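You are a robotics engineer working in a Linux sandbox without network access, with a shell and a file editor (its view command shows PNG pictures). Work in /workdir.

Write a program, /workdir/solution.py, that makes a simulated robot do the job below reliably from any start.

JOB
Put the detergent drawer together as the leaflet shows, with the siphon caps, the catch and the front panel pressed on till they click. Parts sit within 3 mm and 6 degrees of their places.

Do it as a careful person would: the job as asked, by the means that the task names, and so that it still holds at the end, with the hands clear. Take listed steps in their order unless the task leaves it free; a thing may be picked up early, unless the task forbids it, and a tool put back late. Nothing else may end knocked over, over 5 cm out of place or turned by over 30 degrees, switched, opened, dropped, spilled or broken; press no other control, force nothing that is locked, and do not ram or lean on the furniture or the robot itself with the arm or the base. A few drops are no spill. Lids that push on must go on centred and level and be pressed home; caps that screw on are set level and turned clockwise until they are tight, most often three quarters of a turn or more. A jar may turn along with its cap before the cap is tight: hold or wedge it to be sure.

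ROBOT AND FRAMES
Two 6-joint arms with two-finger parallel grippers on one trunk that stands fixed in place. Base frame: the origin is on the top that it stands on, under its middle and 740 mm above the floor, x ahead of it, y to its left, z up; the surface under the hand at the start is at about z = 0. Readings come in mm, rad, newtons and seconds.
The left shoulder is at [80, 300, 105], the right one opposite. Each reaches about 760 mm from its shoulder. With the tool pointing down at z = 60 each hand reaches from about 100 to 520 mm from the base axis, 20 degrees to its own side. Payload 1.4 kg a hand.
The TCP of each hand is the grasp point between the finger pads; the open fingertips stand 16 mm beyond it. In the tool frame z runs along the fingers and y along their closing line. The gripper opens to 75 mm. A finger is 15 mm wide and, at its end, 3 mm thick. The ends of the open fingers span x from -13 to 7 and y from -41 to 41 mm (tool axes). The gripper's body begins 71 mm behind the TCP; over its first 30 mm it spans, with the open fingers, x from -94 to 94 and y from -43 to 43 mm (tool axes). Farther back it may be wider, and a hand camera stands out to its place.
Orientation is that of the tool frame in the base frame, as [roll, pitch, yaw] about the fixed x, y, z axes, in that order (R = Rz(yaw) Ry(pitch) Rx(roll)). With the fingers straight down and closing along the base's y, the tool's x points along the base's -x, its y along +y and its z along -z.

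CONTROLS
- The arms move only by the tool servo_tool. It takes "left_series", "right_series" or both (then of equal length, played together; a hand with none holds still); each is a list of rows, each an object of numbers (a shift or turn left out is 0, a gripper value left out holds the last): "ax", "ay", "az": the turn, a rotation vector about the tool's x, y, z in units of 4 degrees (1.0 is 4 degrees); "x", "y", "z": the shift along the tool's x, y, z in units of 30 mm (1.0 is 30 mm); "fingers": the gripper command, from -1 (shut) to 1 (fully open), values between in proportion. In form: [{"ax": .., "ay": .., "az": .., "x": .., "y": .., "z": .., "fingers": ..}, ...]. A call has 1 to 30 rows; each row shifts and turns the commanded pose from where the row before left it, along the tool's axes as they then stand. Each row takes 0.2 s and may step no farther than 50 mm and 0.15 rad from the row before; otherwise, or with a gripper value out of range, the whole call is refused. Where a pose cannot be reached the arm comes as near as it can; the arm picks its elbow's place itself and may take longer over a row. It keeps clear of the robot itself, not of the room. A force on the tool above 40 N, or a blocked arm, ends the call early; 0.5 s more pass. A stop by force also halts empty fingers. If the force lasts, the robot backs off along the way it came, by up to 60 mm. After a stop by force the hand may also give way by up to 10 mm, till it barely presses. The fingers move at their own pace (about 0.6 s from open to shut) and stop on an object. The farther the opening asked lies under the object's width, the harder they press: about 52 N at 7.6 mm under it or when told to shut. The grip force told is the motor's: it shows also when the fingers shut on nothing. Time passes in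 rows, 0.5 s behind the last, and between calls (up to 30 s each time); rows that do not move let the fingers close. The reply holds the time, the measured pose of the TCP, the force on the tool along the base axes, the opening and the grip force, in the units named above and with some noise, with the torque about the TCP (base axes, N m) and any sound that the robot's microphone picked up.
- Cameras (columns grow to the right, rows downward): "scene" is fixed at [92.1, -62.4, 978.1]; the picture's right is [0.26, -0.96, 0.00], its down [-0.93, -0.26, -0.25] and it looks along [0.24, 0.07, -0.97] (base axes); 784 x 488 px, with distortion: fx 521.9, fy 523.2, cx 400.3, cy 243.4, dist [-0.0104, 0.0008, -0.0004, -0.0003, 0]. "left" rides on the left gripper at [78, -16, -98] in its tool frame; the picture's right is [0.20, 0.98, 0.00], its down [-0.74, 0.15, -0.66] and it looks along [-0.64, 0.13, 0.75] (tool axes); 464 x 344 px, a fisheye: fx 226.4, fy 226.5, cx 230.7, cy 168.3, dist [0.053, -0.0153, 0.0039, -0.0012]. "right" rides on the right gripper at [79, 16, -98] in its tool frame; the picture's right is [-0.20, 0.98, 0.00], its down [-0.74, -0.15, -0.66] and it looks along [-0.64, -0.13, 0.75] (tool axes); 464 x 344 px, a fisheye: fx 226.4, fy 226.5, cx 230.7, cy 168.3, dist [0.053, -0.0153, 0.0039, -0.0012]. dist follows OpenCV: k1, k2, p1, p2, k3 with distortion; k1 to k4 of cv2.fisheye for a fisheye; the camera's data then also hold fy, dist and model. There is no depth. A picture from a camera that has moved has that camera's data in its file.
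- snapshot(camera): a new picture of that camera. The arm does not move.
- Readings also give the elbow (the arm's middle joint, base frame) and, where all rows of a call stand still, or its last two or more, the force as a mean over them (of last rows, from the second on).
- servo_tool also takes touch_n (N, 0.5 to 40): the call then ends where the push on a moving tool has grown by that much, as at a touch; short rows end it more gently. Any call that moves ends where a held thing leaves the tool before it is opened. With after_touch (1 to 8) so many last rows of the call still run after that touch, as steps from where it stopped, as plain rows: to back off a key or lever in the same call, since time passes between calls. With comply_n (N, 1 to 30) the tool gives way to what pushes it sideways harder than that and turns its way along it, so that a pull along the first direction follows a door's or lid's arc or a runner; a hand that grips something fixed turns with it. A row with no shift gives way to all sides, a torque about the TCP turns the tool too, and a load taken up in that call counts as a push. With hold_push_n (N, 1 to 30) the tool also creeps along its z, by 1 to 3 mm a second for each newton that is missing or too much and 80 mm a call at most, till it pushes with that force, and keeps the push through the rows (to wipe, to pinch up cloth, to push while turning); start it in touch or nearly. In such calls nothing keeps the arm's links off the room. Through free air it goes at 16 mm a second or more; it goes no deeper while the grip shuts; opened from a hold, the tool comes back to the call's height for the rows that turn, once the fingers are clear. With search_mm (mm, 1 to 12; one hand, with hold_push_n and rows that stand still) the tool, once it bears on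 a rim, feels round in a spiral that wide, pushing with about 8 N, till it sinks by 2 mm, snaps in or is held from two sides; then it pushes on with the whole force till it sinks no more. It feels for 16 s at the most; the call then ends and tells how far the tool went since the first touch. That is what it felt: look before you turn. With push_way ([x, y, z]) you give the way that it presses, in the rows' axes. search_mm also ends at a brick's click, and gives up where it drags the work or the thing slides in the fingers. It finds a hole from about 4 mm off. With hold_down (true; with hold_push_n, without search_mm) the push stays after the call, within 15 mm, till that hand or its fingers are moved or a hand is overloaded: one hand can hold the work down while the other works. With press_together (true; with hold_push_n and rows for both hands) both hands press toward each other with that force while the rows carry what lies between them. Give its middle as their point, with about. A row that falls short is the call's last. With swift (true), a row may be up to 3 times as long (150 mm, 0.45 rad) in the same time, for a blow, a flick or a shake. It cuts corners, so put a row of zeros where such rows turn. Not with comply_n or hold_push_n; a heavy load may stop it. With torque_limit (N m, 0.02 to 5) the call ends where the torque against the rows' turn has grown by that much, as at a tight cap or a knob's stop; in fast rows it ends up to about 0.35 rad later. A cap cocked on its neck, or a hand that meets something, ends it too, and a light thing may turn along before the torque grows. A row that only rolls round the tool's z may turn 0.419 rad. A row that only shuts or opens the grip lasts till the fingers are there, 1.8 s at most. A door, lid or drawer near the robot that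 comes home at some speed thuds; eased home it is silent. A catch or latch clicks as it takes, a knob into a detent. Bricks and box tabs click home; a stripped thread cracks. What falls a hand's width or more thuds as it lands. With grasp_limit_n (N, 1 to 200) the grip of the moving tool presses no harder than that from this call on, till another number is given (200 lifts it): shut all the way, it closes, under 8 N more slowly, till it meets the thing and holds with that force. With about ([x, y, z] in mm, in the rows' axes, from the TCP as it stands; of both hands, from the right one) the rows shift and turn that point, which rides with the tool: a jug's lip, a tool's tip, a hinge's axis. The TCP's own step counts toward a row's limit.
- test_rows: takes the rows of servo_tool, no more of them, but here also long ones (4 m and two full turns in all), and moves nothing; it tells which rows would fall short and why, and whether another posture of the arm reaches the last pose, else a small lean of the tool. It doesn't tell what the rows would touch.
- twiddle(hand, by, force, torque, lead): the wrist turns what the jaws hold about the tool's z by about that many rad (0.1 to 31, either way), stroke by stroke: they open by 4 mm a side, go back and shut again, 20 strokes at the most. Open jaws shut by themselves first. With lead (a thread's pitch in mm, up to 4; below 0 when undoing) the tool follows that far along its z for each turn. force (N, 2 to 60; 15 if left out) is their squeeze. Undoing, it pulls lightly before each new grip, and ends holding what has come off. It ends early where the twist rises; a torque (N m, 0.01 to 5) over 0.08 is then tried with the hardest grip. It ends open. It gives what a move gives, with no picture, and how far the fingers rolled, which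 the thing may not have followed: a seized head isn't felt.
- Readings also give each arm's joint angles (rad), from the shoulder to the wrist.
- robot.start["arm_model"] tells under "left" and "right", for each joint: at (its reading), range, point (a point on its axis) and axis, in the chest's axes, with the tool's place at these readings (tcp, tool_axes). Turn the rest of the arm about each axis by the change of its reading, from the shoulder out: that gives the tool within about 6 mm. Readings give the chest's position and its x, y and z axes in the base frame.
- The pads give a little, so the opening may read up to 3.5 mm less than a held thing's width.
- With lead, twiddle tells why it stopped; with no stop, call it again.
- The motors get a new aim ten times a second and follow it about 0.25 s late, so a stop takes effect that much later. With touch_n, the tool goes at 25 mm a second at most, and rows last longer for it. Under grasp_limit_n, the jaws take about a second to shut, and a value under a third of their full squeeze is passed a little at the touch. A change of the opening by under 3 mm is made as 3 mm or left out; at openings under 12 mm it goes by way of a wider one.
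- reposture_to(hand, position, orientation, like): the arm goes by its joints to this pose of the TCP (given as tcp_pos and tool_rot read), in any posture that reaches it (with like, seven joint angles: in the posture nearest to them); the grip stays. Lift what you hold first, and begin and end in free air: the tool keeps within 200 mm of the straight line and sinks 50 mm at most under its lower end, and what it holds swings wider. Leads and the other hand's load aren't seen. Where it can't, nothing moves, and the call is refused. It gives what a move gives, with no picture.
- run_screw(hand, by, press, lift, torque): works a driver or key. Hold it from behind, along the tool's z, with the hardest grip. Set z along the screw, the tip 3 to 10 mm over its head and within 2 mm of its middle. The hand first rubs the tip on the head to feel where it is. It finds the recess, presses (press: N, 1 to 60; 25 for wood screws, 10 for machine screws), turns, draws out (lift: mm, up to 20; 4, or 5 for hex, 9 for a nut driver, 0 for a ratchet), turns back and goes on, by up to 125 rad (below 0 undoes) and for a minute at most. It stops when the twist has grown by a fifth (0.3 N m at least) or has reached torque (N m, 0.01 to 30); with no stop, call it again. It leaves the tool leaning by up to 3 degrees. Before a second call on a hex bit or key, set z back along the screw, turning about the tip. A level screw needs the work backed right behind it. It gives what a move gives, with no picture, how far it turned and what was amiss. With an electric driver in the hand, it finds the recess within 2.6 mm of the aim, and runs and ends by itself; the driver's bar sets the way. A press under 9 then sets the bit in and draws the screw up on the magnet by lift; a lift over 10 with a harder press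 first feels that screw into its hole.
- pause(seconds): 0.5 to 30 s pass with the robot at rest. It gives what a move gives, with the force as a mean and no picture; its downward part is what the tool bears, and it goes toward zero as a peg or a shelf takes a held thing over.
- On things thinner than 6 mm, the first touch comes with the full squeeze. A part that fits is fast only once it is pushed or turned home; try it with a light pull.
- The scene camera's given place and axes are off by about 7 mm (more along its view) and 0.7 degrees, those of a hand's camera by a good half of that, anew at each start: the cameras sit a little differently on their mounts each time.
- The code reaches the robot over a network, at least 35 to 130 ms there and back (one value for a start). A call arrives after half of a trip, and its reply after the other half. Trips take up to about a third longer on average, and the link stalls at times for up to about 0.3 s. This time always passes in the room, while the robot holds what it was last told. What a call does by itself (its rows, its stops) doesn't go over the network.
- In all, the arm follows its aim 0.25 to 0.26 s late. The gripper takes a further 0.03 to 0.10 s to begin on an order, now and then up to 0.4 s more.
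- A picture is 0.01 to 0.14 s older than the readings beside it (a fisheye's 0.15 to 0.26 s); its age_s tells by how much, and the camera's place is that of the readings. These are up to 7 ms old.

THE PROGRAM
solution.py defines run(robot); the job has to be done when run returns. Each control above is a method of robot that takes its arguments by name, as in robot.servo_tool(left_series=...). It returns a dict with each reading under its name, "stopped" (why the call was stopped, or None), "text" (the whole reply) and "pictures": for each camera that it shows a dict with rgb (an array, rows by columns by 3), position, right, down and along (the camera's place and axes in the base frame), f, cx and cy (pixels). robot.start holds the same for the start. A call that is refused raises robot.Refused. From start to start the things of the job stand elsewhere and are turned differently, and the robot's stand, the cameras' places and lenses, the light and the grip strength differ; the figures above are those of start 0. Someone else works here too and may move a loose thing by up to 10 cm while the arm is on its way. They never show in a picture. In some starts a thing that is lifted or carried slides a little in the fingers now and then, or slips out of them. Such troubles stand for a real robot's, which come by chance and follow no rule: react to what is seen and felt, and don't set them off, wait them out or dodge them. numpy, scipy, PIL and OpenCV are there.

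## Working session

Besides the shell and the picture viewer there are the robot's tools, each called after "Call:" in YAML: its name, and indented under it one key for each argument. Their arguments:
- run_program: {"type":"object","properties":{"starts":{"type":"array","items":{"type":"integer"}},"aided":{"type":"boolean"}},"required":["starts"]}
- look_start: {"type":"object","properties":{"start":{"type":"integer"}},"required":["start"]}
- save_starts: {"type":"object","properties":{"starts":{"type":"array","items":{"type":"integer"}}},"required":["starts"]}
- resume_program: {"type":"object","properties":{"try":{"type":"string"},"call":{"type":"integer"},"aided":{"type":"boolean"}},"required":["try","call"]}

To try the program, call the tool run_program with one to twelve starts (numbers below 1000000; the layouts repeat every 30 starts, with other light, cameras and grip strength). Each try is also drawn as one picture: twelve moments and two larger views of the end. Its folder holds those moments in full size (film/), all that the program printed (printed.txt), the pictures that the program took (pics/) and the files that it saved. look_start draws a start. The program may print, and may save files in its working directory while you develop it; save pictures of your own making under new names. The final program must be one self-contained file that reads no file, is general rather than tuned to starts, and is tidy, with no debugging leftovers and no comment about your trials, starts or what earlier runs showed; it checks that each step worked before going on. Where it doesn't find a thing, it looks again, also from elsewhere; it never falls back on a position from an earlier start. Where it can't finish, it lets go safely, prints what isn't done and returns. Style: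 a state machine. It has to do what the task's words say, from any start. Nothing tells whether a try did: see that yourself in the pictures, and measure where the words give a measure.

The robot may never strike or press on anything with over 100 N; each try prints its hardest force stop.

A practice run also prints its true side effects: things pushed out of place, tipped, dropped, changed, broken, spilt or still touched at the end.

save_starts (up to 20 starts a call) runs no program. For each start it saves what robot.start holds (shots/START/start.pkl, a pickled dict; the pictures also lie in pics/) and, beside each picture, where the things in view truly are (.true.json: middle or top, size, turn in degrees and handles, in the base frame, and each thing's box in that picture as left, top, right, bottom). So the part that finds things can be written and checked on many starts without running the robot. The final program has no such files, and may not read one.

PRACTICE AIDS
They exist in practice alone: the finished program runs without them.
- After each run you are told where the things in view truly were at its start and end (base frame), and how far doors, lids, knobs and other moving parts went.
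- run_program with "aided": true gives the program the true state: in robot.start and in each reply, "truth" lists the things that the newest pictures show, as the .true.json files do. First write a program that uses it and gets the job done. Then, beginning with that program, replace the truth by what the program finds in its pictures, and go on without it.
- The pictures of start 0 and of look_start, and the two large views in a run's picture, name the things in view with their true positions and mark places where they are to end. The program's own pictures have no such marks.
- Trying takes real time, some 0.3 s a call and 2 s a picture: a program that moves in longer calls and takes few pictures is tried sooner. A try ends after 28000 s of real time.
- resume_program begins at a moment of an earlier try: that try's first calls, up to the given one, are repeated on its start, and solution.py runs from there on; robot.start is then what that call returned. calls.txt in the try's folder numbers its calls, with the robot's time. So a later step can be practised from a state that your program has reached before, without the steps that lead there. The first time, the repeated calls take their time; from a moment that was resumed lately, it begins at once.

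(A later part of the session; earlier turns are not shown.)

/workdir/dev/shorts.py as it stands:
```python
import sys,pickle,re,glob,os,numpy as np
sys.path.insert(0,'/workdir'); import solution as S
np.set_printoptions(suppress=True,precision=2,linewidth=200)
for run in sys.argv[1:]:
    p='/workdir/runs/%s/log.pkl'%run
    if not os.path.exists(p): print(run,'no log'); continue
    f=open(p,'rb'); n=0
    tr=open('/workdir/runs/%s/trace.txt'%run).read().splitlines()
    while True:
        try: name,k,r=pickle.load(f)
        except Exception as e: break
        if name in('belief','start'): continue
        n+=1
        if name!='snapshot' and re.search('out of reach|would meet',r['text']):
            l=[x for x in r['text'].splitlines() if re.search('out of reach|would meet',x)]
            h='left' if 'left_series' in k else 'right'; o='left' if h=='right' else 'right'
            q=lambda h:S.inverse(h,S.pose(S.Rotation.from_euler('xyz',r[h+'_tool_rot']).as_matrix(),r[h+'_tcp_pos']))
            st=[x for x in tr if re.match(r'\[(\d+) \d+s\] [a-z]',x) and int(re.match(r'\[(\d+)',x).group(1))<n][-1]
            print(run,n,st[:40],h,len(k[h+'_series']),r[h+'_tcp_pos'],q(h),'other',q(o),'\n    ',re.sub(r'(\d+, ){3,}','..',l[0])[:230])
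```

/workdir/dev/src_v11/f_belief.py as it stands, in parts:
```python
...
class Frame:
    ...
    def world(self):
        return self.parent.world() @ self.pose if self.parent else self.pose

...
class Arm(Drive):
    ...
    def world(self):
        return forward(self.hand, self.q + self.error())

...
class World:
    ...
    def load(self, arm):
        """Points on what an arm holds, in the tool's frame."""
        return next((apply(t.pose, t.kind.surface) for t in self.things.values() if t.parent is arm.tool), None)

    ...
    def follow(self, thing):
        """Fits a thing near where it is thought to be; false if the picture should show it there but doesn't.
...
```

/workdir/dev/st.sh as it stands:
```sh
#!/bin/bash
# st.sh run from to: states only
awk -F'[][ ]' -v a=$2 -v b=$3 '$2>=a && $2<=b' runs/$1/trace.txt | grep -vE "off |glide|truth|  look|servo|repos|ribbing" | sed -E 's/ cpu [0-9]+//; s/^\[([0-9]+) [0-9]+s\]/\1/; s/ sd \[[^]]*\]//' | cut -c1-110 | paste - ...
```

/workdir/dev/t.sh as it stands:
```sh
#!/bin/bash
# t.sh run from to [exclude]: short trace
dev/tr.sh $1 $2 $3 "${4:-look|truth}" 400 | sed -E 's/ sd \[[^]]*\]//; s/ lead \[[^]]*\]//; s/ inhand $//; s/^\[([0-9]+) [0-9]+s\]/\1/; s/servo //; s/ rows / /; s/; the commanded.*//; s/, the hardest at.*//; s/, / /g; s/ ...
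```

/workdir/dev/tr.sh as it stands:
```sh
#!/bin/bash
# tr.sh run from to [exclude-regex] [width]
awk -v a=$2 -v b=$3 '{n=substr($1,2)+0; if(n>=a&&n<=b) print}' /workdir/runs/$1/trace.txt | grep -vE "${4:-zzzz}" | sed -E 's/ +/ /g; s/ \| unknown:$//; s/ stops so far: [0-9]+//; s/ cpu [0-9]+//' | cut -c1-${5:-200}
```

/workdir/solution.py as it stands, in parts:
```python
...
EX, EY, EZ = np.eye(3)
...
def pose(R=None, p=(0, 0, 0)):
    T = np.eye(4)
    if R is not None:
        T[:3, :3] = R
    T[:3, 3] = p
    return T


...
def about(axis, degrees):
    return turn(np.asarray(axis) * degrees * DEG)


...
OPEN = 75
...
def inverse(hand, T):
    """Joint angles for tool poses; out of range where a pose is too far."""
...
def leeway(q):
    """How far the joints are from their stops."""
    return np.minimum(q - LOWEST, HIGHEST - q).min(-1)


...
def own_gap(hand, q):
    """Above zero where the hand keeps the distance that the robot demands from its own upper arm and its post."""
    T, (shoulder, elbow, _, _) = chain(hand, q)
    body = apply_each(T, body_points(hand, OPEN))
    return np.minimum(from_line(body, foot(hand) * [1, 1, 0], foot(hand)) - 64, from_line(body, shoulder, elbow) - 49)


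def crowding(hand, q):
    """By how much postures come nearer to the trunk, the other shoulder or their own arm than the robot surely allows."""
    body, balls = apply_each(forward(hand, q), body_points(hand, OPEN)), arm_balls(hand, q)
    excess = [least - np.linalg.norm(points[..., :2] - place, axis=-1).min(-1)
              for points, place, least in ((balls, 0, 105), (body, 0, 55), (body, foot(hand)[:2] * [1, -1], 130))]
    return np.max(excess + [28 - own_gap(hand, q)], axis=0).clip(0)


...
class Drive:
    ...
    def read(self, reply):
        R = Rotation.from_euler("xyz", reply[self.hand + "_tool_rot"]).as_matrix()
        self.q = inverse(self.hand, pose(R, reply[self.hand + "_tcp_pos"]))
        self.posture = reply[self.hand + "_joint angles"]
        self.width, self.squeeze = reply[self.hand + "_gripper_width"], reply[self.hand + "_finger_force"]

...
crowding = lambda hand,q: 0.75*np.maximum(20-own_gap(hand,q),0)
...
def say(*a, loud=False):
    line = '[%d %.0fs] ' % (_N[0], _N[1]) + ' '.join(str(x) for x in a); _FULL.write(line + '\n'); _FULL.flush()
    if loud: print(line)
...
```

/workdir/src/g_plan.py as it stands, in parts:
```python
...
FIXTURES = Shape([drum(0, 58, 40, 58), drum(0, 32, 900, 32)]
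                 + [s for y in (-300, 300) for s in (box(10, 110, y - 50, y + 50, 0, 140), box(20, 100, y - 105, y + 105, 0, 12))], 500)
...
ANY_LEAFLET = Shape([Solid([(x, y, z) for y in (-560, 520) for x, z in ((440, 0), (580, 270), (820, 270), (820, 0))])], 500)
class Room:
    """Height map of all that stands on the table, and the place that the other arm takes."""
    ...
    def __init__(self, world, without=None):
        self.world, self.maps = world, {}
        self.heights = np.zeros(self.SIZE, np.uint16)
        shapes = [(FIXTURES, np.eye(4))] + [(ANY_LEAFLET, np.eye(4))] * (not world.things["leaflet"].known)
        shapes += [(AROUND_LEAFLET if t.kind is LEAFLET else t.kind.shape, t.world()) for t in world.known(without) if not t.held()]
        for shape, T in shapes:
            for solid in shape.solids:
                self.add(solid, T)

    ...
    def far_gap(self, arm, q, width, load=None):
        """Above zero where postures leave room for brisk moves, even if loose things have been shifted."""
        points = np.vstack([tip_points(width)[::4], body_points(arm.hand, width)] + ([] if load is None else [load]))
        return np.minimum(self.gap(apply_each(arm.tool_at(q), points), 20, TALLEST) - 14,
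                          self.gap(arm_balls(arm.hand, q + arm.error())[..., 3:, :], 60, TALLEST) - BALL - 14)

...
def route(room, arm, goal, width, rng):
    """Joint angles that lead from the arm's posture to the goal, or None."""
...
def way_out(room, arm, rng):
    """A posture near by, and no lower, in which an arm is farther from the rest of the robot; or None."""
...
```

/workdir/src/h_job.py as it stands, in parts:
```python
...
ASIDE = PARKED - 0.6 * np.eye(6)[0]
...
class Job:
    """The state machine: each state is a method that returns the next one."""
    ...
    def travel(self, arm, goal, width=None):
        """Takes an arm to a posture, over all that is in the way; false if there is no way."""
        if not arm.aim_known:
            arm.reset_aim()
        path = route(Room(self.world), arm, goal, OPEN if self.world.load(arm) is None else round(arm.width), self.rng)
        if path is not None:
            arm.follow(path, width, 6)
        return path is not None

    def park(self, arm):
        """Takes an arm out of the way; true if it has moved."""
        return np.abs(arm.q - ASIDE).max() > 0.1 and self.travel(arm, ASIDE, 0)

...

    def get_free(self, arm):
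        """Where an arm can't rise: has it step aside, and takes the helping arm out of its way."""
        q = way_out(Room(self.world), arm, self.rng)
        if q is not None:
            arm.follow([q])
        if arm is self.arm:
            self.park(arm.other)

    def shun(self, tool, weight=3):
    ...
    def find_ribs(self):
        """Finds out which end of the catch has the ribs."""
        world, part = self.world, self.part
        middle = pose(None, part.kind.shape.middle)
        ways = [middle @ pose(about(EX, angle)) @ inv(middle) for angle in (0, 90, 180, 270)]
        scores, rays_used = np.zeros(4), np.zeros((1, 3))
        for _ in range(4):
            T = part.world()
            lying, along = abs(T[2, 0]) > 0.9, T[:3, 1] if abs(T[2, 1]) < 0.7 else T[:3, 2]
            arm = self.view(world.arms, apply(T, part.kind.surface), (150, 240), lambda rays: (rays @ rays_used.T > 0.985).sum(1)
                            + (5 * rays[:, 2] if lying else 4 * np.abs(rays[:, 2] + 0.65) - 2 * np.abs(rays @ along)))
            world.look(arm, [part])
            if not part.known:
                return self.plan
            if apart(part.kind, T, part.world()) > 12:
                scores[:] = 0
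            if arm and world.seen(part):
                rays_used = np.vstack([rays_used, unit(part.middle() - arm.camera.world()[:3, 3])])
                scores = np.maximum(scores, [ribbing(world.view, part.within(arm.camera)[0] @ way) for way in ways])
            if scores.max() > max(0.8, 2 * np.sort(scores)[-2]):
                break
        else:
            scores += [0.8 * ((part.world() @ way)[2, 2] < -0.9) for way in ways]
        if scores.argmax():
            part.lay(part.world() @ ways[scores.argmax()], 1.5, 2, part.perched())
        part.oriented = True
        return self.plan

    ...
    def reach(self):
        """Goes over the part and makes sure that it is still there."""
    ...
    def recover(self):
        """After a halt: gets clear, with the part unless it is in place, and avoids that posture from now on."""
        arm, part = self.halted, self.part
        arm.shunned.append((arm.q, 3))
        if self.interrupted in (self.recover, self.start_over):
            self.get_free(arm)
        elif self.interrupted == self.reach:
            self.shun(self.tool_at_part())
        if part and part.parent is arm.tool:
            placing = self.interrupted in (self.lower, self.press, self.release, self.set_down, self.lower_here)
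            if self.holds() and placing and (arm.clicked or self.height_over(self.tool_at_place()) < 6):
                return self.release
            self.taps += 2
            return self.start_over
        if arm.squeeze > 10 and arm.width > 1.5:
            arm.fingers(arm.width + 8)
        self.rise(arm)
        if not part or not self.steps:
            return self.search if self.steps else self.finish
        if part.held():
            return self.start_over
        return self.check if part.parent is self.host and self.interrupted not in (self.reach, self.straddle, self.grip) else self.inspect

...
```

```bash
cd /workdir; dev/st.sh 055_start330 240 295 1500; echo; python3 dev/shorts.py 055_start330 | head -24 | cut -c1-260; python3 dev/shorts.py 055_start300 055_start350 055_start353| cut -c1-260; dev/t.sh 055_start350 172 182
```

```text
242 check basket|243 checked basket taps 0 [ 0.11 -0.09  0.37  0.15  0.35 -0.1 ]  accept|243 accept basket|243 next_step basket|243 plan bleach cup|243 plan bleach cup left w 60 pad [ 0.  0. 57.] -30 -30 [478. -26.  28.] final|243 reach bleach cup|246 straddle bleach cup|252   sink to 0.3 got 0.9|254   sink to 20.0 got 19.4|259   sink to 0.3 got 0.2|260 grip bleach cup|262 carry bleach cup|265 watch bleach cup|268 enter bleach cup|281   sink to 34.0 got 33.8|281 lower bleach cup|282   sink to -3.0 got 0.7|282 release bleach cup|287 check bleach cup|288 checked bleach cup taps 0 [ 0.81 -0.38  0.17 -0.1  -0.05 -0.13]  accept|288 accept bleach cup|288 next_step bleach cup|288 plan softener cup|288 plan softener cup left w 3 pad [ 0. 37. 56.] -15 -15 [  62. -119.   28.] final|288 reach softener cup|291 straddle softener cup|292 recover softener cup|293 recover softener cup|294 recover softener cup|295 recover softener cup

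055_start330 15 [14 47s] straddle panel cpu 16 left 8 [169.0, 275.0, 101.6] [-0.57 -0.15  2.32  1.46  1.19  0.44] other [-0.58 -0.35  1.2   1.28  1.59  0.01] 
     left hand out of reach, approached as far as the arm can: row 2 (row 2: the arm would meet the robot's body; short by 4.0 mm and 0.035 rad)
055_start330 292 [291 505s] straddle softener cup cpu 58 left 9 [87.9, -132.3, 210.3] [ 1.53  0.51  0.84  1.46  1.4  -1.03] other [-0.61 -0.32  1.21  1.26  1.57 -0.  ] 
     left hand out of reach, approached as far as the arm can: row 3 (row 3: the arm would meet the other arm; short by 21.0 mm and 0.052 rad)
055_start330 293 [292 506s] recover softener cup cpu 58 left 17 [88.0, -132.3, 210.1] [ 1.53  0.51  0.84  1.46  1.4  -1.03] other [-0.61 -0.32  1.21  1.26  1.56 -0.  ] 
     left hand out of reach, approached as far as the arm can: row 1 (row 1: the arm would meet the other arm; short by 5.0 mm and 0.017 rad)
055_start330 294 [293 507s] recover softener cup cpu 58 left 17 [88.0, -132.3, 210.0] [ 1.53  0.51  0.84  1.46  1.4  -1.03] other [-0.61 -0.32  1.21  1.26  1.56 -0.  ] 
     left hand out of reach, approached as far as the arm can: row 1 (row 1: the arm would meet the other arm; short by 5.0 mm and 0.017 rad)
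055_start330 295 [294 508s] recover softener cup cpu 58 left 17 [88.1, -132.3, 210.0] [ 1.53  0.51  0.84  1.46  1.4  -1.03] other [-0.61 -0.32  1.22  1.26  1.56 -0.  ] 
     left hand out of reach, approached as far as the arm can: row 1 (row 1: the arm would meet the other arm; short by 5.0 mm and 0.017 rad)
055_start330 296 [295 509s] recover softener cup cpu 58 left 17 [88.1, -132.3, 209.9] [ 1.53  0.51  0.84  1.46  1.4  -1.03] other [-0.61 -0.32  1.22  1.26  1.56 -0.  ] 
     left hand out of reach, approached as far as the arm can: row 1 (row 1: the arm would meet the other arm; short by 5.0 mm and 0.017 rad)
055_start330 297 [296 510s] recover softener cup cpu 58 left 17 [88.1, -132.3, 209.8] [ 1.53  0.51  0.84  1.46  1.4  -1.03] other [-0.61 -0.32  1.21  1.26  1.56 -0.  ] 
     left hand out of reach, approached as far as the arm can: row 1 (row 1: the arm would meet the other arm; short by 5.0 mm and 0.017 rad)
055_start330 298 [297 511s] recover softener cup cpu 58 left 17 [88.1, -132.3, 209.8] [ 1.53  0.51  0.84  1.46  1.4  -1.03] other [-0.61 -0.32  1.21  1.26  1.56 -0.  ] 
     left hand out of reach, approached as far as the arm can: row 1 (row 1: the arm would meet the other arm; short by 4.0 mm and 0.017 rad)
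055_start330 299 [298 511s] recover softener cup cpu 58 left 17 [88.1, -132.2, 209.9] [ 1.53  0.51  0.84  1.46  1.4  -1.03] other [-0.61 -0.32  1.21  1.26  1.56 -0.  ] 
     left hand out of reach, approached as far as the arm can: row 1 (row 1: the arm would meet the other arm; short by 5.0 mm and 0.017 rad)
055_start330 300 [299 512s] recover softener cup cpu 58 left 17 [88.1, -132.2, 209.9] [ 1.53  0.51  0.84  1.46  1.4  -1.03] other [-0.61 -0.32  1.21  1.26  1.56 -0.  ] 
     left hand out of reach, approached as far as the arm can: row 1 (row 1: the arm would meet the other arm; short by 5.0 mm and 0.017 rad)
055_start330 301 [300 513s] recover softener cup cpu 58 left 17 [88.1, -132.2, 209.8] [ 1.53  0.51  0.84  1.46  1.4  -1.03] other [-0.61 -0.32  1.21  1.26  1.56 -0.  ] 
     left hand out of reach, approached as far as the arm can: row 1 (row 1: the arm would meet the other arm; short by 5.0 mm and 0.017 rad)
055_start330 302 [301 514s] recover softener cup cpu 58 left 17 [88.1, -132.2, 209.7] [ 1.53  0.51  0.84  1.46  1.4  -1.03] other [-0.61 -0.32  1.21  1.26  1.56 -0.  ] 
     left hand out of reach, approached as far as the arm can: row 1 (row 1: the arm would meet the other arm; short by 5.0 mm and 0.017 rad)
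055_start300 15 [14 45s] straddle panel cpu 14 left 8 [169.7, 275.6, 100.3] [-0.57 -0.14  2.32  1.45  1.19  0.44] other [-0.61 -0.37  1.24  1.26  1.57  0.  ] 
     left hand out of reach, approached as far as the arm can: row 2 (row 2: the arm would meet the robot's body; short by 5.0 mm and 0.017 rad)
055_start300 262 [261 475s] straddle softener cup cpu 45 right 11 [-19.8, -135.6, 177.7] [ 2.07 -0.22  1.8   1.49  1.6  -0.09] other [-0.6  -0.37  1.26  1.25  1.58  0.  ] 
     right hand out of reach, approached as far as the arm can: row 5 (row 5: the arm would meet the robot's body; short by 11.0 mm and 0.052 rad)
055_start300 267 [266 483s] reach softener cup cpu 46 right 11 [-57.0, -142.9, 141.0] [ 2.16 -0.16  1.91  1.35  1.48 -0.12] other [-0.6  -0.37  1.26  1.25  1.58  0.  ] 
     right hand out of reach, approached as far as the arm can: row 4 (row 4: the arm would meet the robot's body; short by 28.0 mm and 0.087 rad)
055_start300 268 [267 484s] recover softener cup cpu 46 right 5 [-55.6, -143.2, 141.0] [ 2.16 -0.16  1.91  1.36  1.48 -0.12] other [-0.6  -0.37  1.26  1.25  1.58  0.  ] 
     right hand out of reach, approached as far as the arm can: row 1 (row 1: the arm would meet the robot's body; short by 3.0 mm and 0.0 rad)
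055_start350 133 [127 259s] straddle catch cpu 34 right 5 [147.6, 196.9, 47.5] [1.49 0.48 1.69 0.26 2.02 0.58] other [-0.6  -0.33  1.24  1.26  1.58  0.  ] 
     right hand out of reach, approached as far as the arm can: row 2 (row 2: the arm would meet the robot's body; short by 4.0 mm and 0.0 rad)
055_start350 143 [139 280s] straddle catch cpu 37 right 7 [147.1, 197.0, 40.3] [1.44 0.63 1.37 0.65 1.85 0.62] other [-0.6  -0.33  1.23  1.26  1.58  0.  ] 
     right hand out of reach, approached as far as the arm can: row 5 (row 5: the arm would meet the robot's body; short by 4.0 mm and 0.0 rad)
055_start353 140 [136 276s] straddle basket cpu 49 right 6 [99.9, 173.0, 82.7] [1.29 0.71 1.12 1.24 1.27 1.68] other [-0.6  -0.34  1.25  1.24  1.57  0.  ] 
     right hand out of reach, approached as far as the arm can: row 4 (row 4: the arm would meet the robot's body; short by 3.0 mm and 0.0 rad)
055_start353 151 [147 300s] straddle basket cpu 50 left 5 [101.0, 172.6, 78.1] [ 1.49 -0.16  2.23  1.3   1.63 -0.49] other [-0.6  -0.36  1.25  1.25  1.58 -0.  ] 
     left hand out of reach, approached as far as the arm can: row 2 (row 2: the arm would meet the robot's body; short by 5.0 mm and 0.0 rad)
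173 off 0.82 [-0.26 -0.77 15.27] [0.09 0.12 -0.01] inhand [0.79 -0.23 0.26 0.29 -0.71 -0.16]
174 l 6 [431.3 103.9 63.6] F [-0.7 0.8 2.7] w 29.1 57.3 
174 glide short by [-0.3 1.1 1. ] vs seat [1.04 -0.26 3.02 -0.24 0.19 0.05]
174 sink to 4.0 got 3.0
174 lower catch
175 l 4 [432.8 102.6 62.2] F [-1.4 1.2 5.0] w 29.1 58.3 
175 glide short by [-1.5 1.3 -4.8] vs seat [3.04 0.74 1.79 0.01 -0.29 0.08]
175 sink to -3.0 got 1.8
175 press catch
176 l 3 [432.1 103.0 59.9] F [-2.1 3.0 13.5] w 29.1 57.9 
177 l 3 [431.1 103.2 58.5] F [-1.9 4.1 18.2] w 29.1 58.1 
178 l 3 [428.9 104.0 52.3] F [-3.4 2.2 20.8] w 29.1 58.4 
179 l 3 [427.6 104.5 50.5] F [-3.7 1.4 23.2] w 29.1 58.5 
180 l 3 [432.4 103.5 59.9] F [-1.3 2.0 4.2] w 29.1 57.6 stopped in row 3 (left hand): the arm was blocked
180 recover catch
180 release catch
181 l 3 [432.4 102.5 61.0] F [-4.7 0.6 0.5] w 29.1 58.6
```

```bash
cd /workdir; python3 - <<'E'
def sub(f,a,b):
    s=open(f).read(); assert s.count(a)==1,(f,a,s.count(a)); open(f,'w').write(s.replace(a,b))
sub('src/g_plan.py','''        shapes = [(FIXTURES, np.eye(4))] + [(ANY_LEAFLET, np.eye(4))] * (not world.things["leaflet"].known)
''','''        shapes = [(FIXTURES, np.eye(4))] * (without is not FIXTURES) + [(ANY_LEAFLET, np.eye(4))] * (not world.things["leaflet"].known)
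''')
sub('src/h_job.py','''        path = route(Room(self.world), arm, goal, OPEN if self.world.load(arm) is None else round(arm.width), self.rng)
        if path is not None:
            arm.follow(path, width, 6)
        return path is not None
''','''        for _ in range(4):
            path = route(Room(self.world), arm, goal, OPEN if self.world.load(arm) is None else round(arm.width), self.rng)
            if path is not None:
                arm.follow(path, width, 6)
                return True
            if not (crowding(arm.hand, arm.q) and self.step_aside(arm)):
                break
        return False
''')
sub('src/h_job.py','''    def get_free(self, arm):
        """Where an arm can't rise: has it step aside, and takes the helping arm out of its way."""
        q = way_out(Room(self.world), arm, self.rng)
        if q is not None:
            arm.follow([q])
        if arm is self.arm:
            self.park(arm.other)
''','''    def step_aside(self, arm):
        """Takes an arm a little farther from the rest of the robot; false if there is no room for that."""
        q = way_out(Room(self.world, FIXTURES), arm, self.rng)
        if q is not None:
            arm.follow([q])
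        return q is not None
''')
sub('src/h_job.py','''            self.get_free(arm)
''','''            self.step_aside(arm)
            if arm is self.arm:
                self.park(arm.other)
''')
E
grep -n "def known" -A4 src/f_belief.py
cat > dev/stress.py <<'E'


def _stress(J):
    W=J.world; rng=np.random.default_rng(SEED); res=[]
    def go():
        for k in range(COUNT):
            arm=W.arms[k%2]; h=arm.hand; J.arm=arm; J.part=None
            for a in W.arms: a.shunned=[]
            while True:
                Rm = about(EZ, rng.uniform(0, 360)) @ about(EY, 180 + rng.uniform(0, 60)) @ about(EZ, rng.uniform(0, 360))
                T = pose(Rm, (rng.uniform(-60, 200), rng.uniform(-330, 330), rng.uniform(110, 300)))
                q = inverse(h, T)
                if leeway(q) < 0.04 or crowding(h,q) < 65: continue
                P = q.copy(); P[0] = np.clip(q[0], -0.6, 0.6)
                line=np.linspace(P,q,30)
                if own_gap(h,P)<20 or (Room(W,FIXTURES).far_gap(arm,line,OPEN)<0).any(): continue
                if J.travel(arm,P,OPEN): break
            try: arm.follow([q]); res.append('-'); hit=False
            except Halted: hit=True
            n=0; J.halted=arm; J.interrupted=J.reach.__func__; at=arm.q.round(2); state='recover'
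            while n<15:
                try:
                    if state=='recover': J.recover(); state='park'
                    if J.park(arm) or np.abs(arm.q-ASIDE).max()<0.1: break
                    n+=3; say('no route',arm.q,loud=True)
                except Halted as e:
                    n+=1; J.halted=e.arm; J.interrupted=J.recover if state=='recover' else J.inspect; state='recover'
            if hit or n: res.append(n)
            if n>3: say('hard',h,n,at,loud=True)
            if n>=15: break
        say('halts',*res,loud=True)
    return go
_next0=Job.next_step
Job.next_step=lambda J: _stress(J)
E
dev/build.sh "LIMIT=3600\nOVERLAYS=False\nSEED=np.random.randint(9999);COUNT=30"; cat dev/stress.py >> solution.py
```

```text
254:    def known(self, but=None):
255-        return [t for t in self.things.values() if t.known and t is not but]
256-
257-    def pinch(self, thing, arm, grasp):
258-        """Gives a thing to an arm. Its camera will always misjudge it in the same way: that is the thing's guise."""
```

Call:
run_program:
  starts: [350,351,352]
  aided: true

```text
start 350: the program ran to its end; ended at 249 s after 108 calls; force stops 0; side effects: none; picture: runs/056_start350/film.png
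truly, at the start (base frame, mm): detergent drawer middle [328.0, 93.0, 23.0], turned -66.0 degrees; softener cup middle [579.0, -204.0, 28.0], turned 14.0 degrees; bleach cup middle [523.0, 253.0, 28.0], turned 37.0 degrees; tablet basket middle [411.0, 438.0, 28.0], turned 103.0 degrees; liquid gate middle [398.0, -210.0, 37.0], turned -90.0 degrees; siphon cap middle [295.0, -172.0, 34.0], turned -119.0 degrees; siphon cap middle [343.0, -74.0, 34.0], turned -85.0 degrees; release catch middle [508.0, -14.0, 10.0], turned -152.0 degrees; drawer front panel middle [346.0, 279.0, 15.0], turned 3.0 degrees; detergent drawer leaflet middle [695.0, 182.0, 133.0], turned -96.0 degrees
truly, at the end (base frame, mm): detergent drawer middle [328.0, 93.0, 23.0], turned -66.0 degrees; softener cup middle [579.0, -204.0, 28.0], turned 14.0 degrees; bleach cup middle [523.0, 253.0, 28.0], turned 37.0 degrees; tablet basket middle [411.0, 438.0, 28.0], turned 103.0 degrees; liquid gate middle [398.0, -210.0, 37.0], turned -90.0 degrees; siphon cap middle [295.0, -172.0, 34.0], turned -119.0 degrees; siphon cap middle [343.0, -74.0, 34.0], turned -85.0 degrees; release catch middle [508.0, -14.0, 10.0], turned -152.0 degrees; drawer front panel middle [346.0, 279.0, 15.0], turned 3.0 degrees
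.<locals>.go'
[29 81s] recover  cpu 15
halted: Can't get local object '_state.<locals>.outer'
halted: Can't get local object '_stress.<locals>.go'
[34 93s] recover  cpu 15
halted: Can't get local object '_state.<locals>.outer'
halted: Can't get local object '_stress.<locals>.go'
[39 103s] recover  cpu 15
halted: Can't get local object '_state.<locals>.outer'
halted: Can't get local object '_stress.<locals>.go'
[44 114s] recover  cpu 15
halted: Can't get local object '_state.<locals>.outer'
halted: Can't get local object '_stress.<locals>.go'
[49 125s] recover  cpu 15
halted: Can't get local object '_state.<locals>.outer'
halted: Can't get local object '_stress.<locals>.go'
[54 136s] recover  cpu 15
halted: Can't get local object '_state.<locals>.outer'
halted: Can't get local object '_stress.<locals>.go'
[59 148s] recover  cpu 16
halted: Can't get local object '_state.<locals>.outer'
halted: Can't get local object '_stress.<locals>.go'
[64 159s] recover  cpu 16
halted: Can't get local object '_state.<locals>.outer'
halted: Can't get local object '_stress.<locals>.go'
[69 169s] recover  cpu 16
halted: Can't get local object '_state.<locals>.outer'
halted: Can't get local object '_stress.<locals>.go'
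[74 180s] recover  cpu 16
halted: Can't get local object '_state.<locals>.outer'
halted: Can't get local object '_stress.<locals>.go'
[79 191s] recover  cpu 16
halted: Can't get local object '_state.<locals>.outer'
halted: Can't get local object '_stress.<locals>.go'
[84 203s] abandon  cpu 16
[84 203s] recover  cpu 16
halted: Can't get local object '_state.<locals>.outer'
halted: Can't get local object '_stress.<locals>.go'
[89 214s] abandon  cpu 17
[89 214s] recover  cpu 17
halted: left arm: it fell short
[90 215s] abandon  cpu 17
[90 215s] recover  cpu 17
halted: Can't get local object '_state.<locals>.outer'
halted: Can't get local object '_stress.<locals>.go'
[95 226s] abandon  cpu 17
[95 226s] recover  cpu 17
halted: left arm: it fell short
[96 226s] abandon  cpu 17
[96 226s] recover  cpu 17
halted: Can't get local object '_state.<locals>.outer'
halted: Can't get local object '_stress.<locals>.go'
[101 237s] abandon  cpu 17
[101 237s] recover  cpu 17
halted: left arm: it fell short
[102 238s] abandon  cpu 17
[102 238s] recover  cpu 17
halted: Can't get local object '_state.<locals>.outer'
not done: catch
not done: gate
not done: basket
not done: bleach cup
not done: softener cup
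not done: first cap
not done: second cap
not done: panel
[107 249s] plans/taps

start 351: the program ran to its end; ended at 162 s after 74 calls; force stops 0; side effects: none; picture: runs/056_start351/film.png
truly, at the start (base frame, mm): detergent drawer middle [326.0, -11.0, 23.0], turned -94.0 degrees; softener cup middle [183.0, -337.0, 28.0], turned 96.0 degrees; bleach cup middle [552.0, -164.0, 28.0], turned -77.0 degrees; tablet basket middle [511.0, 28.0, 28.0], turned -163.0 degrees; liquid gate middle [398.0, -310.0, 37.0], turned -90.0 degrees; siphon cap middle [302.0, -204.0, 14.0], turned 86.0 degrees; siphon cap middle [462.0, -214.0, 34.0], turned -64.0 degrees; release catch middle [355.0, -129.0, 10.0], turned -147.0 degrees; drawer front panel middle [276.0, 206.0, 15.0], turned -90.0 degrees; detergent drawer leaflet middle [710.0, 9.0, 133.0], turned -88.0 degrees
truly, at the end (base frame, mm): detergent drawer middle [326.0, -11.0, 23.0], turned -94.0 degrees; softener cup middle [183.0, -337.0, 28.0], turned 96.0 degrees; bleach cup middle [552.0, -164.0, 28.0], turned -77.0 degrees; tablet basket middle [511.0, 28.0, 28.0], turned -163.0 degrees; liquid gate middle [398.0, -310.0, 37.0], turned -90.0 degrees; siphon cap middle [302.0, -204.0, 14.0], turned 86.0 degrees; siphon cap middle [462.0, -214.0, 34.0], turned -64.0 degrees; release catch middle [355.0, -129.0, 10.0], turned -147.0 degrees; drawer front panel middle [276.0, 206.0, 15.0], turned -90.0 degrees
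 61s] recover  cpu 13
halted: Can't get local object '_state.<locals>.outer'
halted: Can't get local object '_stress.<locals>.go'
[25 75s] recover  cpu 13
halted: left arm: it fell short
[26 76s] recover  cpu 13
halted: left arm: it fell short
[27 76s] recover  cpu 13
halted: left arm: it fell short
[28 77s] recover  cpu 13
halted: left arm: it fell short
[29 78s] recover  cpu 13
halted: left arm: it fell short
[30 79s] recover  cpu 13
halted: left arm: it fell short
[31 80s] recover  cpu 13
halted: left arm: it fell short
[32 80s] recover  cpu 13
halted: left arm: it fell short
[33 81s] recover  cpu 13
halted: left arm: it fell short
[34 82s] recover  cpu 13
halted: Can't get local object '_state.<locals>.outer'
halted: Can't get local object '_stress.<locals>.go'
[39 96s] recover  cpu 14
halted: left arm: it fell short
[40 97s] recover  cpu 14
halted: Can't get local object '_state.<locals>.outer'
halted: Can't get local object '_stress.<locals>.go'
[45 109s] recover  cpu 14
halted: left arm: it fell short
[46 110s] recover  cpu 14
halted: Can't get local object '_state.<locals>.outer'
halted: Can't get local object '_stress.<locals>.go'
[51 124s] recover  cpu 14
halted: left arm: it fell short
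[52 125s] recover  cpu 14
halted: left arm: it fell short
[53 126s] recover  cpu 14
halted: left arm: it fell short
[54 127s] recover  cpu 14
halted: left arm: it fell short
[55 128s] recover  cpu 14
halted: left arm: it fell short
[56 129s] recover  cpu 14
halted: Can't get local object '_state.<locals>.outer'
halted: Can't get local object '_stress.<locals>.go'
[61 141s] abandon  cpu 15
[61 141s] recover  cpu 15
halted: left arm: it fell short
[62 143s] abandon  cpu 15
[62 143s] recover  cpu 15
halted: left arm: it fell short
[63 144s] abandon  cpu 15
[63 144s] recover  cpu 15
halted: Can't get local object '_state.<locals>.outer'
halted: Can't get local object '_stress.<locals>.go'
[68 156s] abandon  cpu 15
[68 156s] recover  cpu 15
halted: left arm: it fell short
[69 158s] abandon  cpu 15
[69 158s] recover  cpu 15
halted: left arm: it fell short
[70 159s] abandon  cpu 15
[70 159s] recover  cpu 15
halted: left arm: it fell short
[71 160s] abandon  cpu 15
[71 160s] recover  cpu 15
halted: left arm: it fell short
[72 160s] abandon  cpu 15
[72 160s] recover  cpu 15
halted: left arm: it fell short
not done: catch
not done: gate
not done: basket
not done: bleach cup
not done: softener cup
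not done: first cap
not done: second cap
not done: panel
[73 161s] plans/taps

start 352: the program ran to its end; ended at 263 s after 108 calls; force stops 0; side effects: none; picture: runs/056_start352/film.png
truly, at the start (base frame, mm): detergent drawer middle [298.0, 53.0, 23.0], turned -116.0 degrees; softener cup middle [218.0, -147.0, 28.0], turned -1.0 degrees; bleach cup middle [273.0, 287.0, 28.0], turned -96.0 degrees; tablet basket middle [291.0, 452.0, 28.0], turned -161.0 degrees; liquid gate middle [398.0, -260.0, 37.0], turned -90.0 degrees; siphon cap middle [326.0, -212.0, 14.0], turned -49.0 degrees; siphon cap middle [438.0, -152.0, 34.0], turned -86.0 degrees; release catch middle [303.0, -134.0, 10.0], turned 40.0 degrees; drawer front panel middle [369.0, 271.0, 36.0], turned -107.0 degrees; detergent drawer leaflet middle [605.0, 75.0, 133.0], turned -95.0 degrees
truly, at the end (base frame, mm): detergent drawer middle [298.0, 53.0, 23.0], turned -116.0 degrees; softener cup middle [218.0, -147.0, 28.0], turned -1.0 degrees; bleach cup middle [273.0, 287.0, 28.0], turned -96.0 degrees; tablet basket middle [291.0, 452.0, 28.0], turned -161.0 degrees; liquid gate middle [398.0, -260.0, 37.0], turned -90.0 degrees; siphon cap middle [326.0, -212.0, 14.0], turned -49.0 degrees; siphon cap middle [438.0, -152.0, 34.0], turned -86.0 degrees; release catch middle [303.0, -134.0, 10.0], turned 40.0 degrees; drawer front panel middle [369.0, 271.0, 36.0], turned -107.0 degrees
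.<locals>.go'
[29 86s] recover  cpu 17
halted: Can't get local object '_state.<locals>.outer'
halted: Can't get local object '_stress.<locals>.go'
[34 97s] recover  cpu 17
halted: Can't get local object '_state.<locals>.outer'
halted: Can't get local object '_stress.<locals>.go'
[39 108s] recover  cpu 17
halted: Can't get local object '_state.<locals>.outer'
halted: Can't get local object '_stress.<locals>.go'
[44 120s] recover  cpu 17
halted: Can't get local object '_state.<locals>.outer'
halted: Can't get local object '_stress.<locals>.go'
[49 131s] recover  cpu 18
halted: Can't get local object '_state.<locals>.outer'
halted: Can't get local object '_stress.<locals>.go'
[54 144s] recover  cpu 18
halted: Can't get local object '_state.<locals>.outer'
halted: Can't get local object '_stress.<locals>.go'
[59 155s] recover  cpu 18
halted: Can't get local object '_state.<locals>.outer'
halted: Can't get local object '_stress.<locals>.go'
[64 167s] recover  cpu 18
halted: Can't get local object '_state.<locals>.outer'
halted: Can't get local object '_stress.<locals>.go'
[69 179s] recover  cpu 18
halted: Can't get local object '_state.<locals>.outer'
halted: Can't get local object '_stress.<locals>.go'
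[74 190s] recover  cpu 19
halted: Can't get local object '_state.<locals>.outer'
halted: Can't get local object '_stress.<locals>.go'
[79 202s] recover  cpu 19
halted: Can't get local object '_state.<locals>.outer'
halted: Can't get local object '_stress.<locals>.go'
[84 213s] abandon  cpu 19
[84 213s] recover  cpu 19
halted: Can't get local object '_state.<locals>.outer'
halted: Can't get local object '_stress.<locals>.go'
[89 225s] abandon  cpu 19
[89 225s] recover  cpu 19
halted: left arm: it fell short
[90 226s] abandon  cpu 19
[90 226s] recover  cpu 19
halted: Can't get local object '_state.<locals>.outer'
halted: Can't get local object '_stress.<locals>.go'
[95 237s] abandon  cpu 19
[95 237s] recover  cpu 19
halted: left arm: it fell short
[96 239s] abandon  cpu 19
[96 239s] recover  cpu 19
halted: Can't get local object '_state.<locals>.outer'
halted: Can't get local object '_stress.<locals>.go'
[101 250s] abandon  cpu 20
[101 250s] recover  cpu 20
halted: left arm: it fell short
[102 251s] abandon  cpu 20
[102 251s] recover  cpu 20
halted: Can't get local object '_state.<locals>.outer'
not done: catch
not done: gate
not done: basket
not done: bleach cup
not done: softener cup
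not done: first cap
not done: second cap
not done: panel
[107 263s] plans/taps
```

```bash
cd /workdir; cp dev/final_048.py solution.py; diff -r dev/src_v11 src; python3 dev/shorts.py 056_start351 | head -22 | cut -c1-220
```

```text
diff -r dev/src_v11/b_arm.py src/b_arm.py
162a163,170
> def crowding(hand, q):
>     """By how much postures come nearer to the trunk, the other shoulder or their own arm than the robot surely allows."""
>     body, balls = apply_each(forward(hand, q), body_points(hand, OPEN)), arm_balls(hand, q)
>     excess = [least - np.linalg.norm(points[..., :2] - place, axis=-1).min(-1)
>               for points, place, least in ((balls, 0, 105), (body, 0, 55), (body, foot(hand)[:2] * [1, -1], 130))]
>     return np.max(excess + [28 - own_gap(hand, q)], axis=0).clip(0)
> 
> 
diff -r dev/src_v11/g_plan.py src/g_plan.py
19c19
<         shapes = [(FIXTURES, np.eye(4))] + [(ANY_LEAFLET, np.eye(4))] * (not world.things["leaflet"].known)
---
>         shapes = [(FIXTURES, np.eye(4))] * (without is not FIXTURES) + [(ANY_LEAFLET, np.eye(4))] * (not world.things["leaflet"].known)
119,120c119
<         own = np.minimum(own_gap(arm.hand, low[k]), own_gap(arm.hand, high[k]))
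<         k, own = k[own > 0], own[own > 0]
---
>         k = k[np.minimum(own_gap(arm.hand, low[k]), own_gap(arm.hand, high[k])) > 0]
127c126
<                       + 0.06 * np.maximum(20 - own, 0) + 3 * np.maximum(low[k, 2] - 2.4, 0)
---
>                       + 0.08 * np.maximum(crowding(arm.hand, low[k]), crowding(arm.hand, high[k])) + 3 * np.maximum(low[k, 2] - 2.4, 0)
254c253
<     crowding = sum((cleared.gap(moved[i, :, None] * [1, 1, 0], radius) < -FLOOR).mean(1) for radius in (7, 16, 24, 40))
---
>     hemmed_in = sum((cleared.gap(moved[i, :, None] * [1, 1, 0], radius) < -FLOOR).mean(1) for radius in (7, 16, 24, 40))
258c257
<     costs += 8 * crowding + np.abs(moved[i, :, 0].mean(1) - 320) / 20
---
>     costs += 8 * hemmed_in + np.abs(moved[i, :, 0].mean(1) - 320) / 20
305a305,313
> 
> 
> def way_out(room, arm, rng):
>     """A posture near by, and no lower, in which an arm is farther from the rest of the robot; or None."""
>     paths = np.linspace(arm.q, arm.q + 0.12 * rng.normal(size=(60, 6)), 10, axis=1)
>     clear = (room.near_gap(arm, paths, round(arm.width), room.world.load(arm)) > -2).all(1)
>     ends = paths[clear & (leeway(paths[:, -1]) > 0.02), -1]
>     ends = ends[arm.tool_at(ends)[:, 2, 3] > arm.tool.world()[2, 3]]
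>     return ends[(room.robot_gaps(arm, ends, 120).clip(None, 0).sum(1) - crowding(arm.hand, ends)).argmax()] if len(ends) else None
diff -r dev/src_v11/h_job.py src/h_job.py
63,66c63,70
<         path = route(Room(self.world), arm, goal, OPEN if self.world.load(arm) is None else round(arm.width), self.rng)
<         if path is not None:
<             arm.follow(path, width, 6)
<         return path is not None
---
>         for _ in range(4):
>             path = route(Room(self.world), arm, goal, OPEN if self.world.load(arm) is None else round(arm.width), self.rng)
>             if path is not None:
>                 arm.follow(path, width, 6)
>                 return True
>             if not (crowding(arm.hand, arm.q) and self.step_aside(arm)):
>                 break
>         return False
85a90,96
>     def step_aside(self, arm):
>         """Takes an arm a little farther from the rest of the robot; false if there is no room for that."""
>         q = way_out(Room(self.world, FIXTURES), arm, self.rng)
>         if q is not None:
>             arm.follow([q])
>         return q is not None
> 
614a626,631
>         if self.interrupted in (self.recover, self.start_over):
>             self.step_aside(arm)
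>             if arm is self.arm:
>                 self.park(arm.other)
>         elif self.interrupted == self.reach:
>             self.shun(self.tool_at_part())
056_start351 14 [12 39s] search  cpu 13 left 14 [-0.0, -51.5, 171.4] [1.83 0.18 1.45 1.17 1.85 0.31] other [-0.59 -0.36  1.23  1.26  1.58  0.  ] 
     left hand out of reach, approached as far as the arm can: row 11 (row 11: the arm would meet the robot's body; short by 19.0 mm and 0.052 rad)
056_start351 15 [14 47s] recover  cpu 13 left 6 [-0.8, -51.3, 171.4] [1.83 0.18 1.45 1.17 1.85 0.3 ] other [-0.59 -0.36  1.23  1.26  1.58  0.  ] 
     left hand out of reach, approached as far as the arm can: row 1 (row 1: the arm would meet the robot's body; short by 31.0 mm and 0.087 rad)
056_start351 20 [17 54s] search  cpu 13 left 14 [-2.0, -50.6, 172.2] [1.84 0.18 1.45 1.17 1.85 0.31] other [-0.6  -0.36  1.22  1.26  1.58  0.  ] 
     left hand out of reach, approached as far as the arm can: row 11 (row 11: the arm would meet the robot's body; short by 20.0 mm and 0.052 rad)
056_start351 25 [22 67s] search  cpu 13 left 14 [-1.6, -51.5, 174.3] [1.84 0.18 1.44 1.17 1.86 0.31] other [-0.6  -0.36  1.22  1.26  1.58  0.  ] 
     left hand out of reach, approached as far as the arm can: row 11 (row 11: the arm would meet the robot's body; short by 17.0 mm and 0.052 rad)
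056_start351 26 [25 75s] recover  cpu 13 left 6 [-2.2, -51.4, 174.4] [1.84 0.18 1.44 1.17 1.86 0.31] other [-0.6  -0.36  1.22  1.26  1.58  0.  ] 
     left hand out of reach, approached as far as the arm can: row 1 (row 1: the arm would meet the robot's body; short by 34.0 mm and 0.052 rad)
056_start351 27 [26 76s] recover  cpu 13 left 7 [-2.4, -51.4, 174.4] [1.84 0.18 1.44 1.17 1.86 0.31] other [-0.6  -0.36  1.22  1.26  1.58  0.  ] 
     left hand out of reach, approached as far as the arm can: row 1 (row 1: the arm would meet the robot's body; short by 32.0 mm and 0.122 rad)
056_start351 28 [27 76s] recover  cpu 13 left 6 [-2.4, -51.4, 174.4] [1.84 0.18 1.44 1.17 1.86 0.31] other [-0.6  -0.36  1.22  1.26  1.58  0.  ] 
     left hand out of reach, approached as far as the arm can: row 1 (row 1: the arm would meet the robot's body; short by 42.0 mm and 0.052 rad)
056_start351 29 [28 77s] recover  cpu 13 left 6 [-2.4, -51.4, 174.4] [1.84 0.18 1.44 1.17 1.86 0.31] other [-0.6  -0.36  1.22  1.26  1.58  0.  ] 
     left hand out of reach, approached as far as the arm can: row 1 (row 1: the arm would meet the robot's body; short by 42.0 mm and 0.14 rad)
056_start351 30 [29 78s] recover  cpu 13 left 7 [-2.4, -51.4, 174.5] [1.84 0.18 1.44 1.17 1.86 0.31] other [-0.6  -0.36  1.22  1.26  1.58  0.  ] 
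     left hand out of reach, approached as far as the arm can: row 1 (row 1: the arm would meet the robot's body; short by 40.0 mm and 0.14 rad)
056_start351 31 [30 79s] recover  cpu 13 left 6 [-2.4, -51.4, 174.5] [1.84 0.18 1.44 1.17 1.86 0.31] other [-0.6  -0.36  1.22  1.26  1.58  0.  ] 
     left hand out of reach, approached as far as the arm can: row 1 (row 1: the arm would meet the robot's body; short by 39.0 mm and 0.087 rad)
056_start351 32 [31 80s] recover  cpu 13 left 6 [-2.4, -51.4, 174.5] [1.84 0.18 1.44 1.17 1.86 0.31] other [-0.6  -0.36  1.22  1.26  1.58  0.  ] 
     left hand out of reach, approached as far as the arm can: row 1 (row 1: the arm would meet the robot's body; short by 41.0 mm and 0.14 rad)Exception ignored on flushing sys.stdout:
BrokenPipeError: [Errno 32] Broken pipe
```

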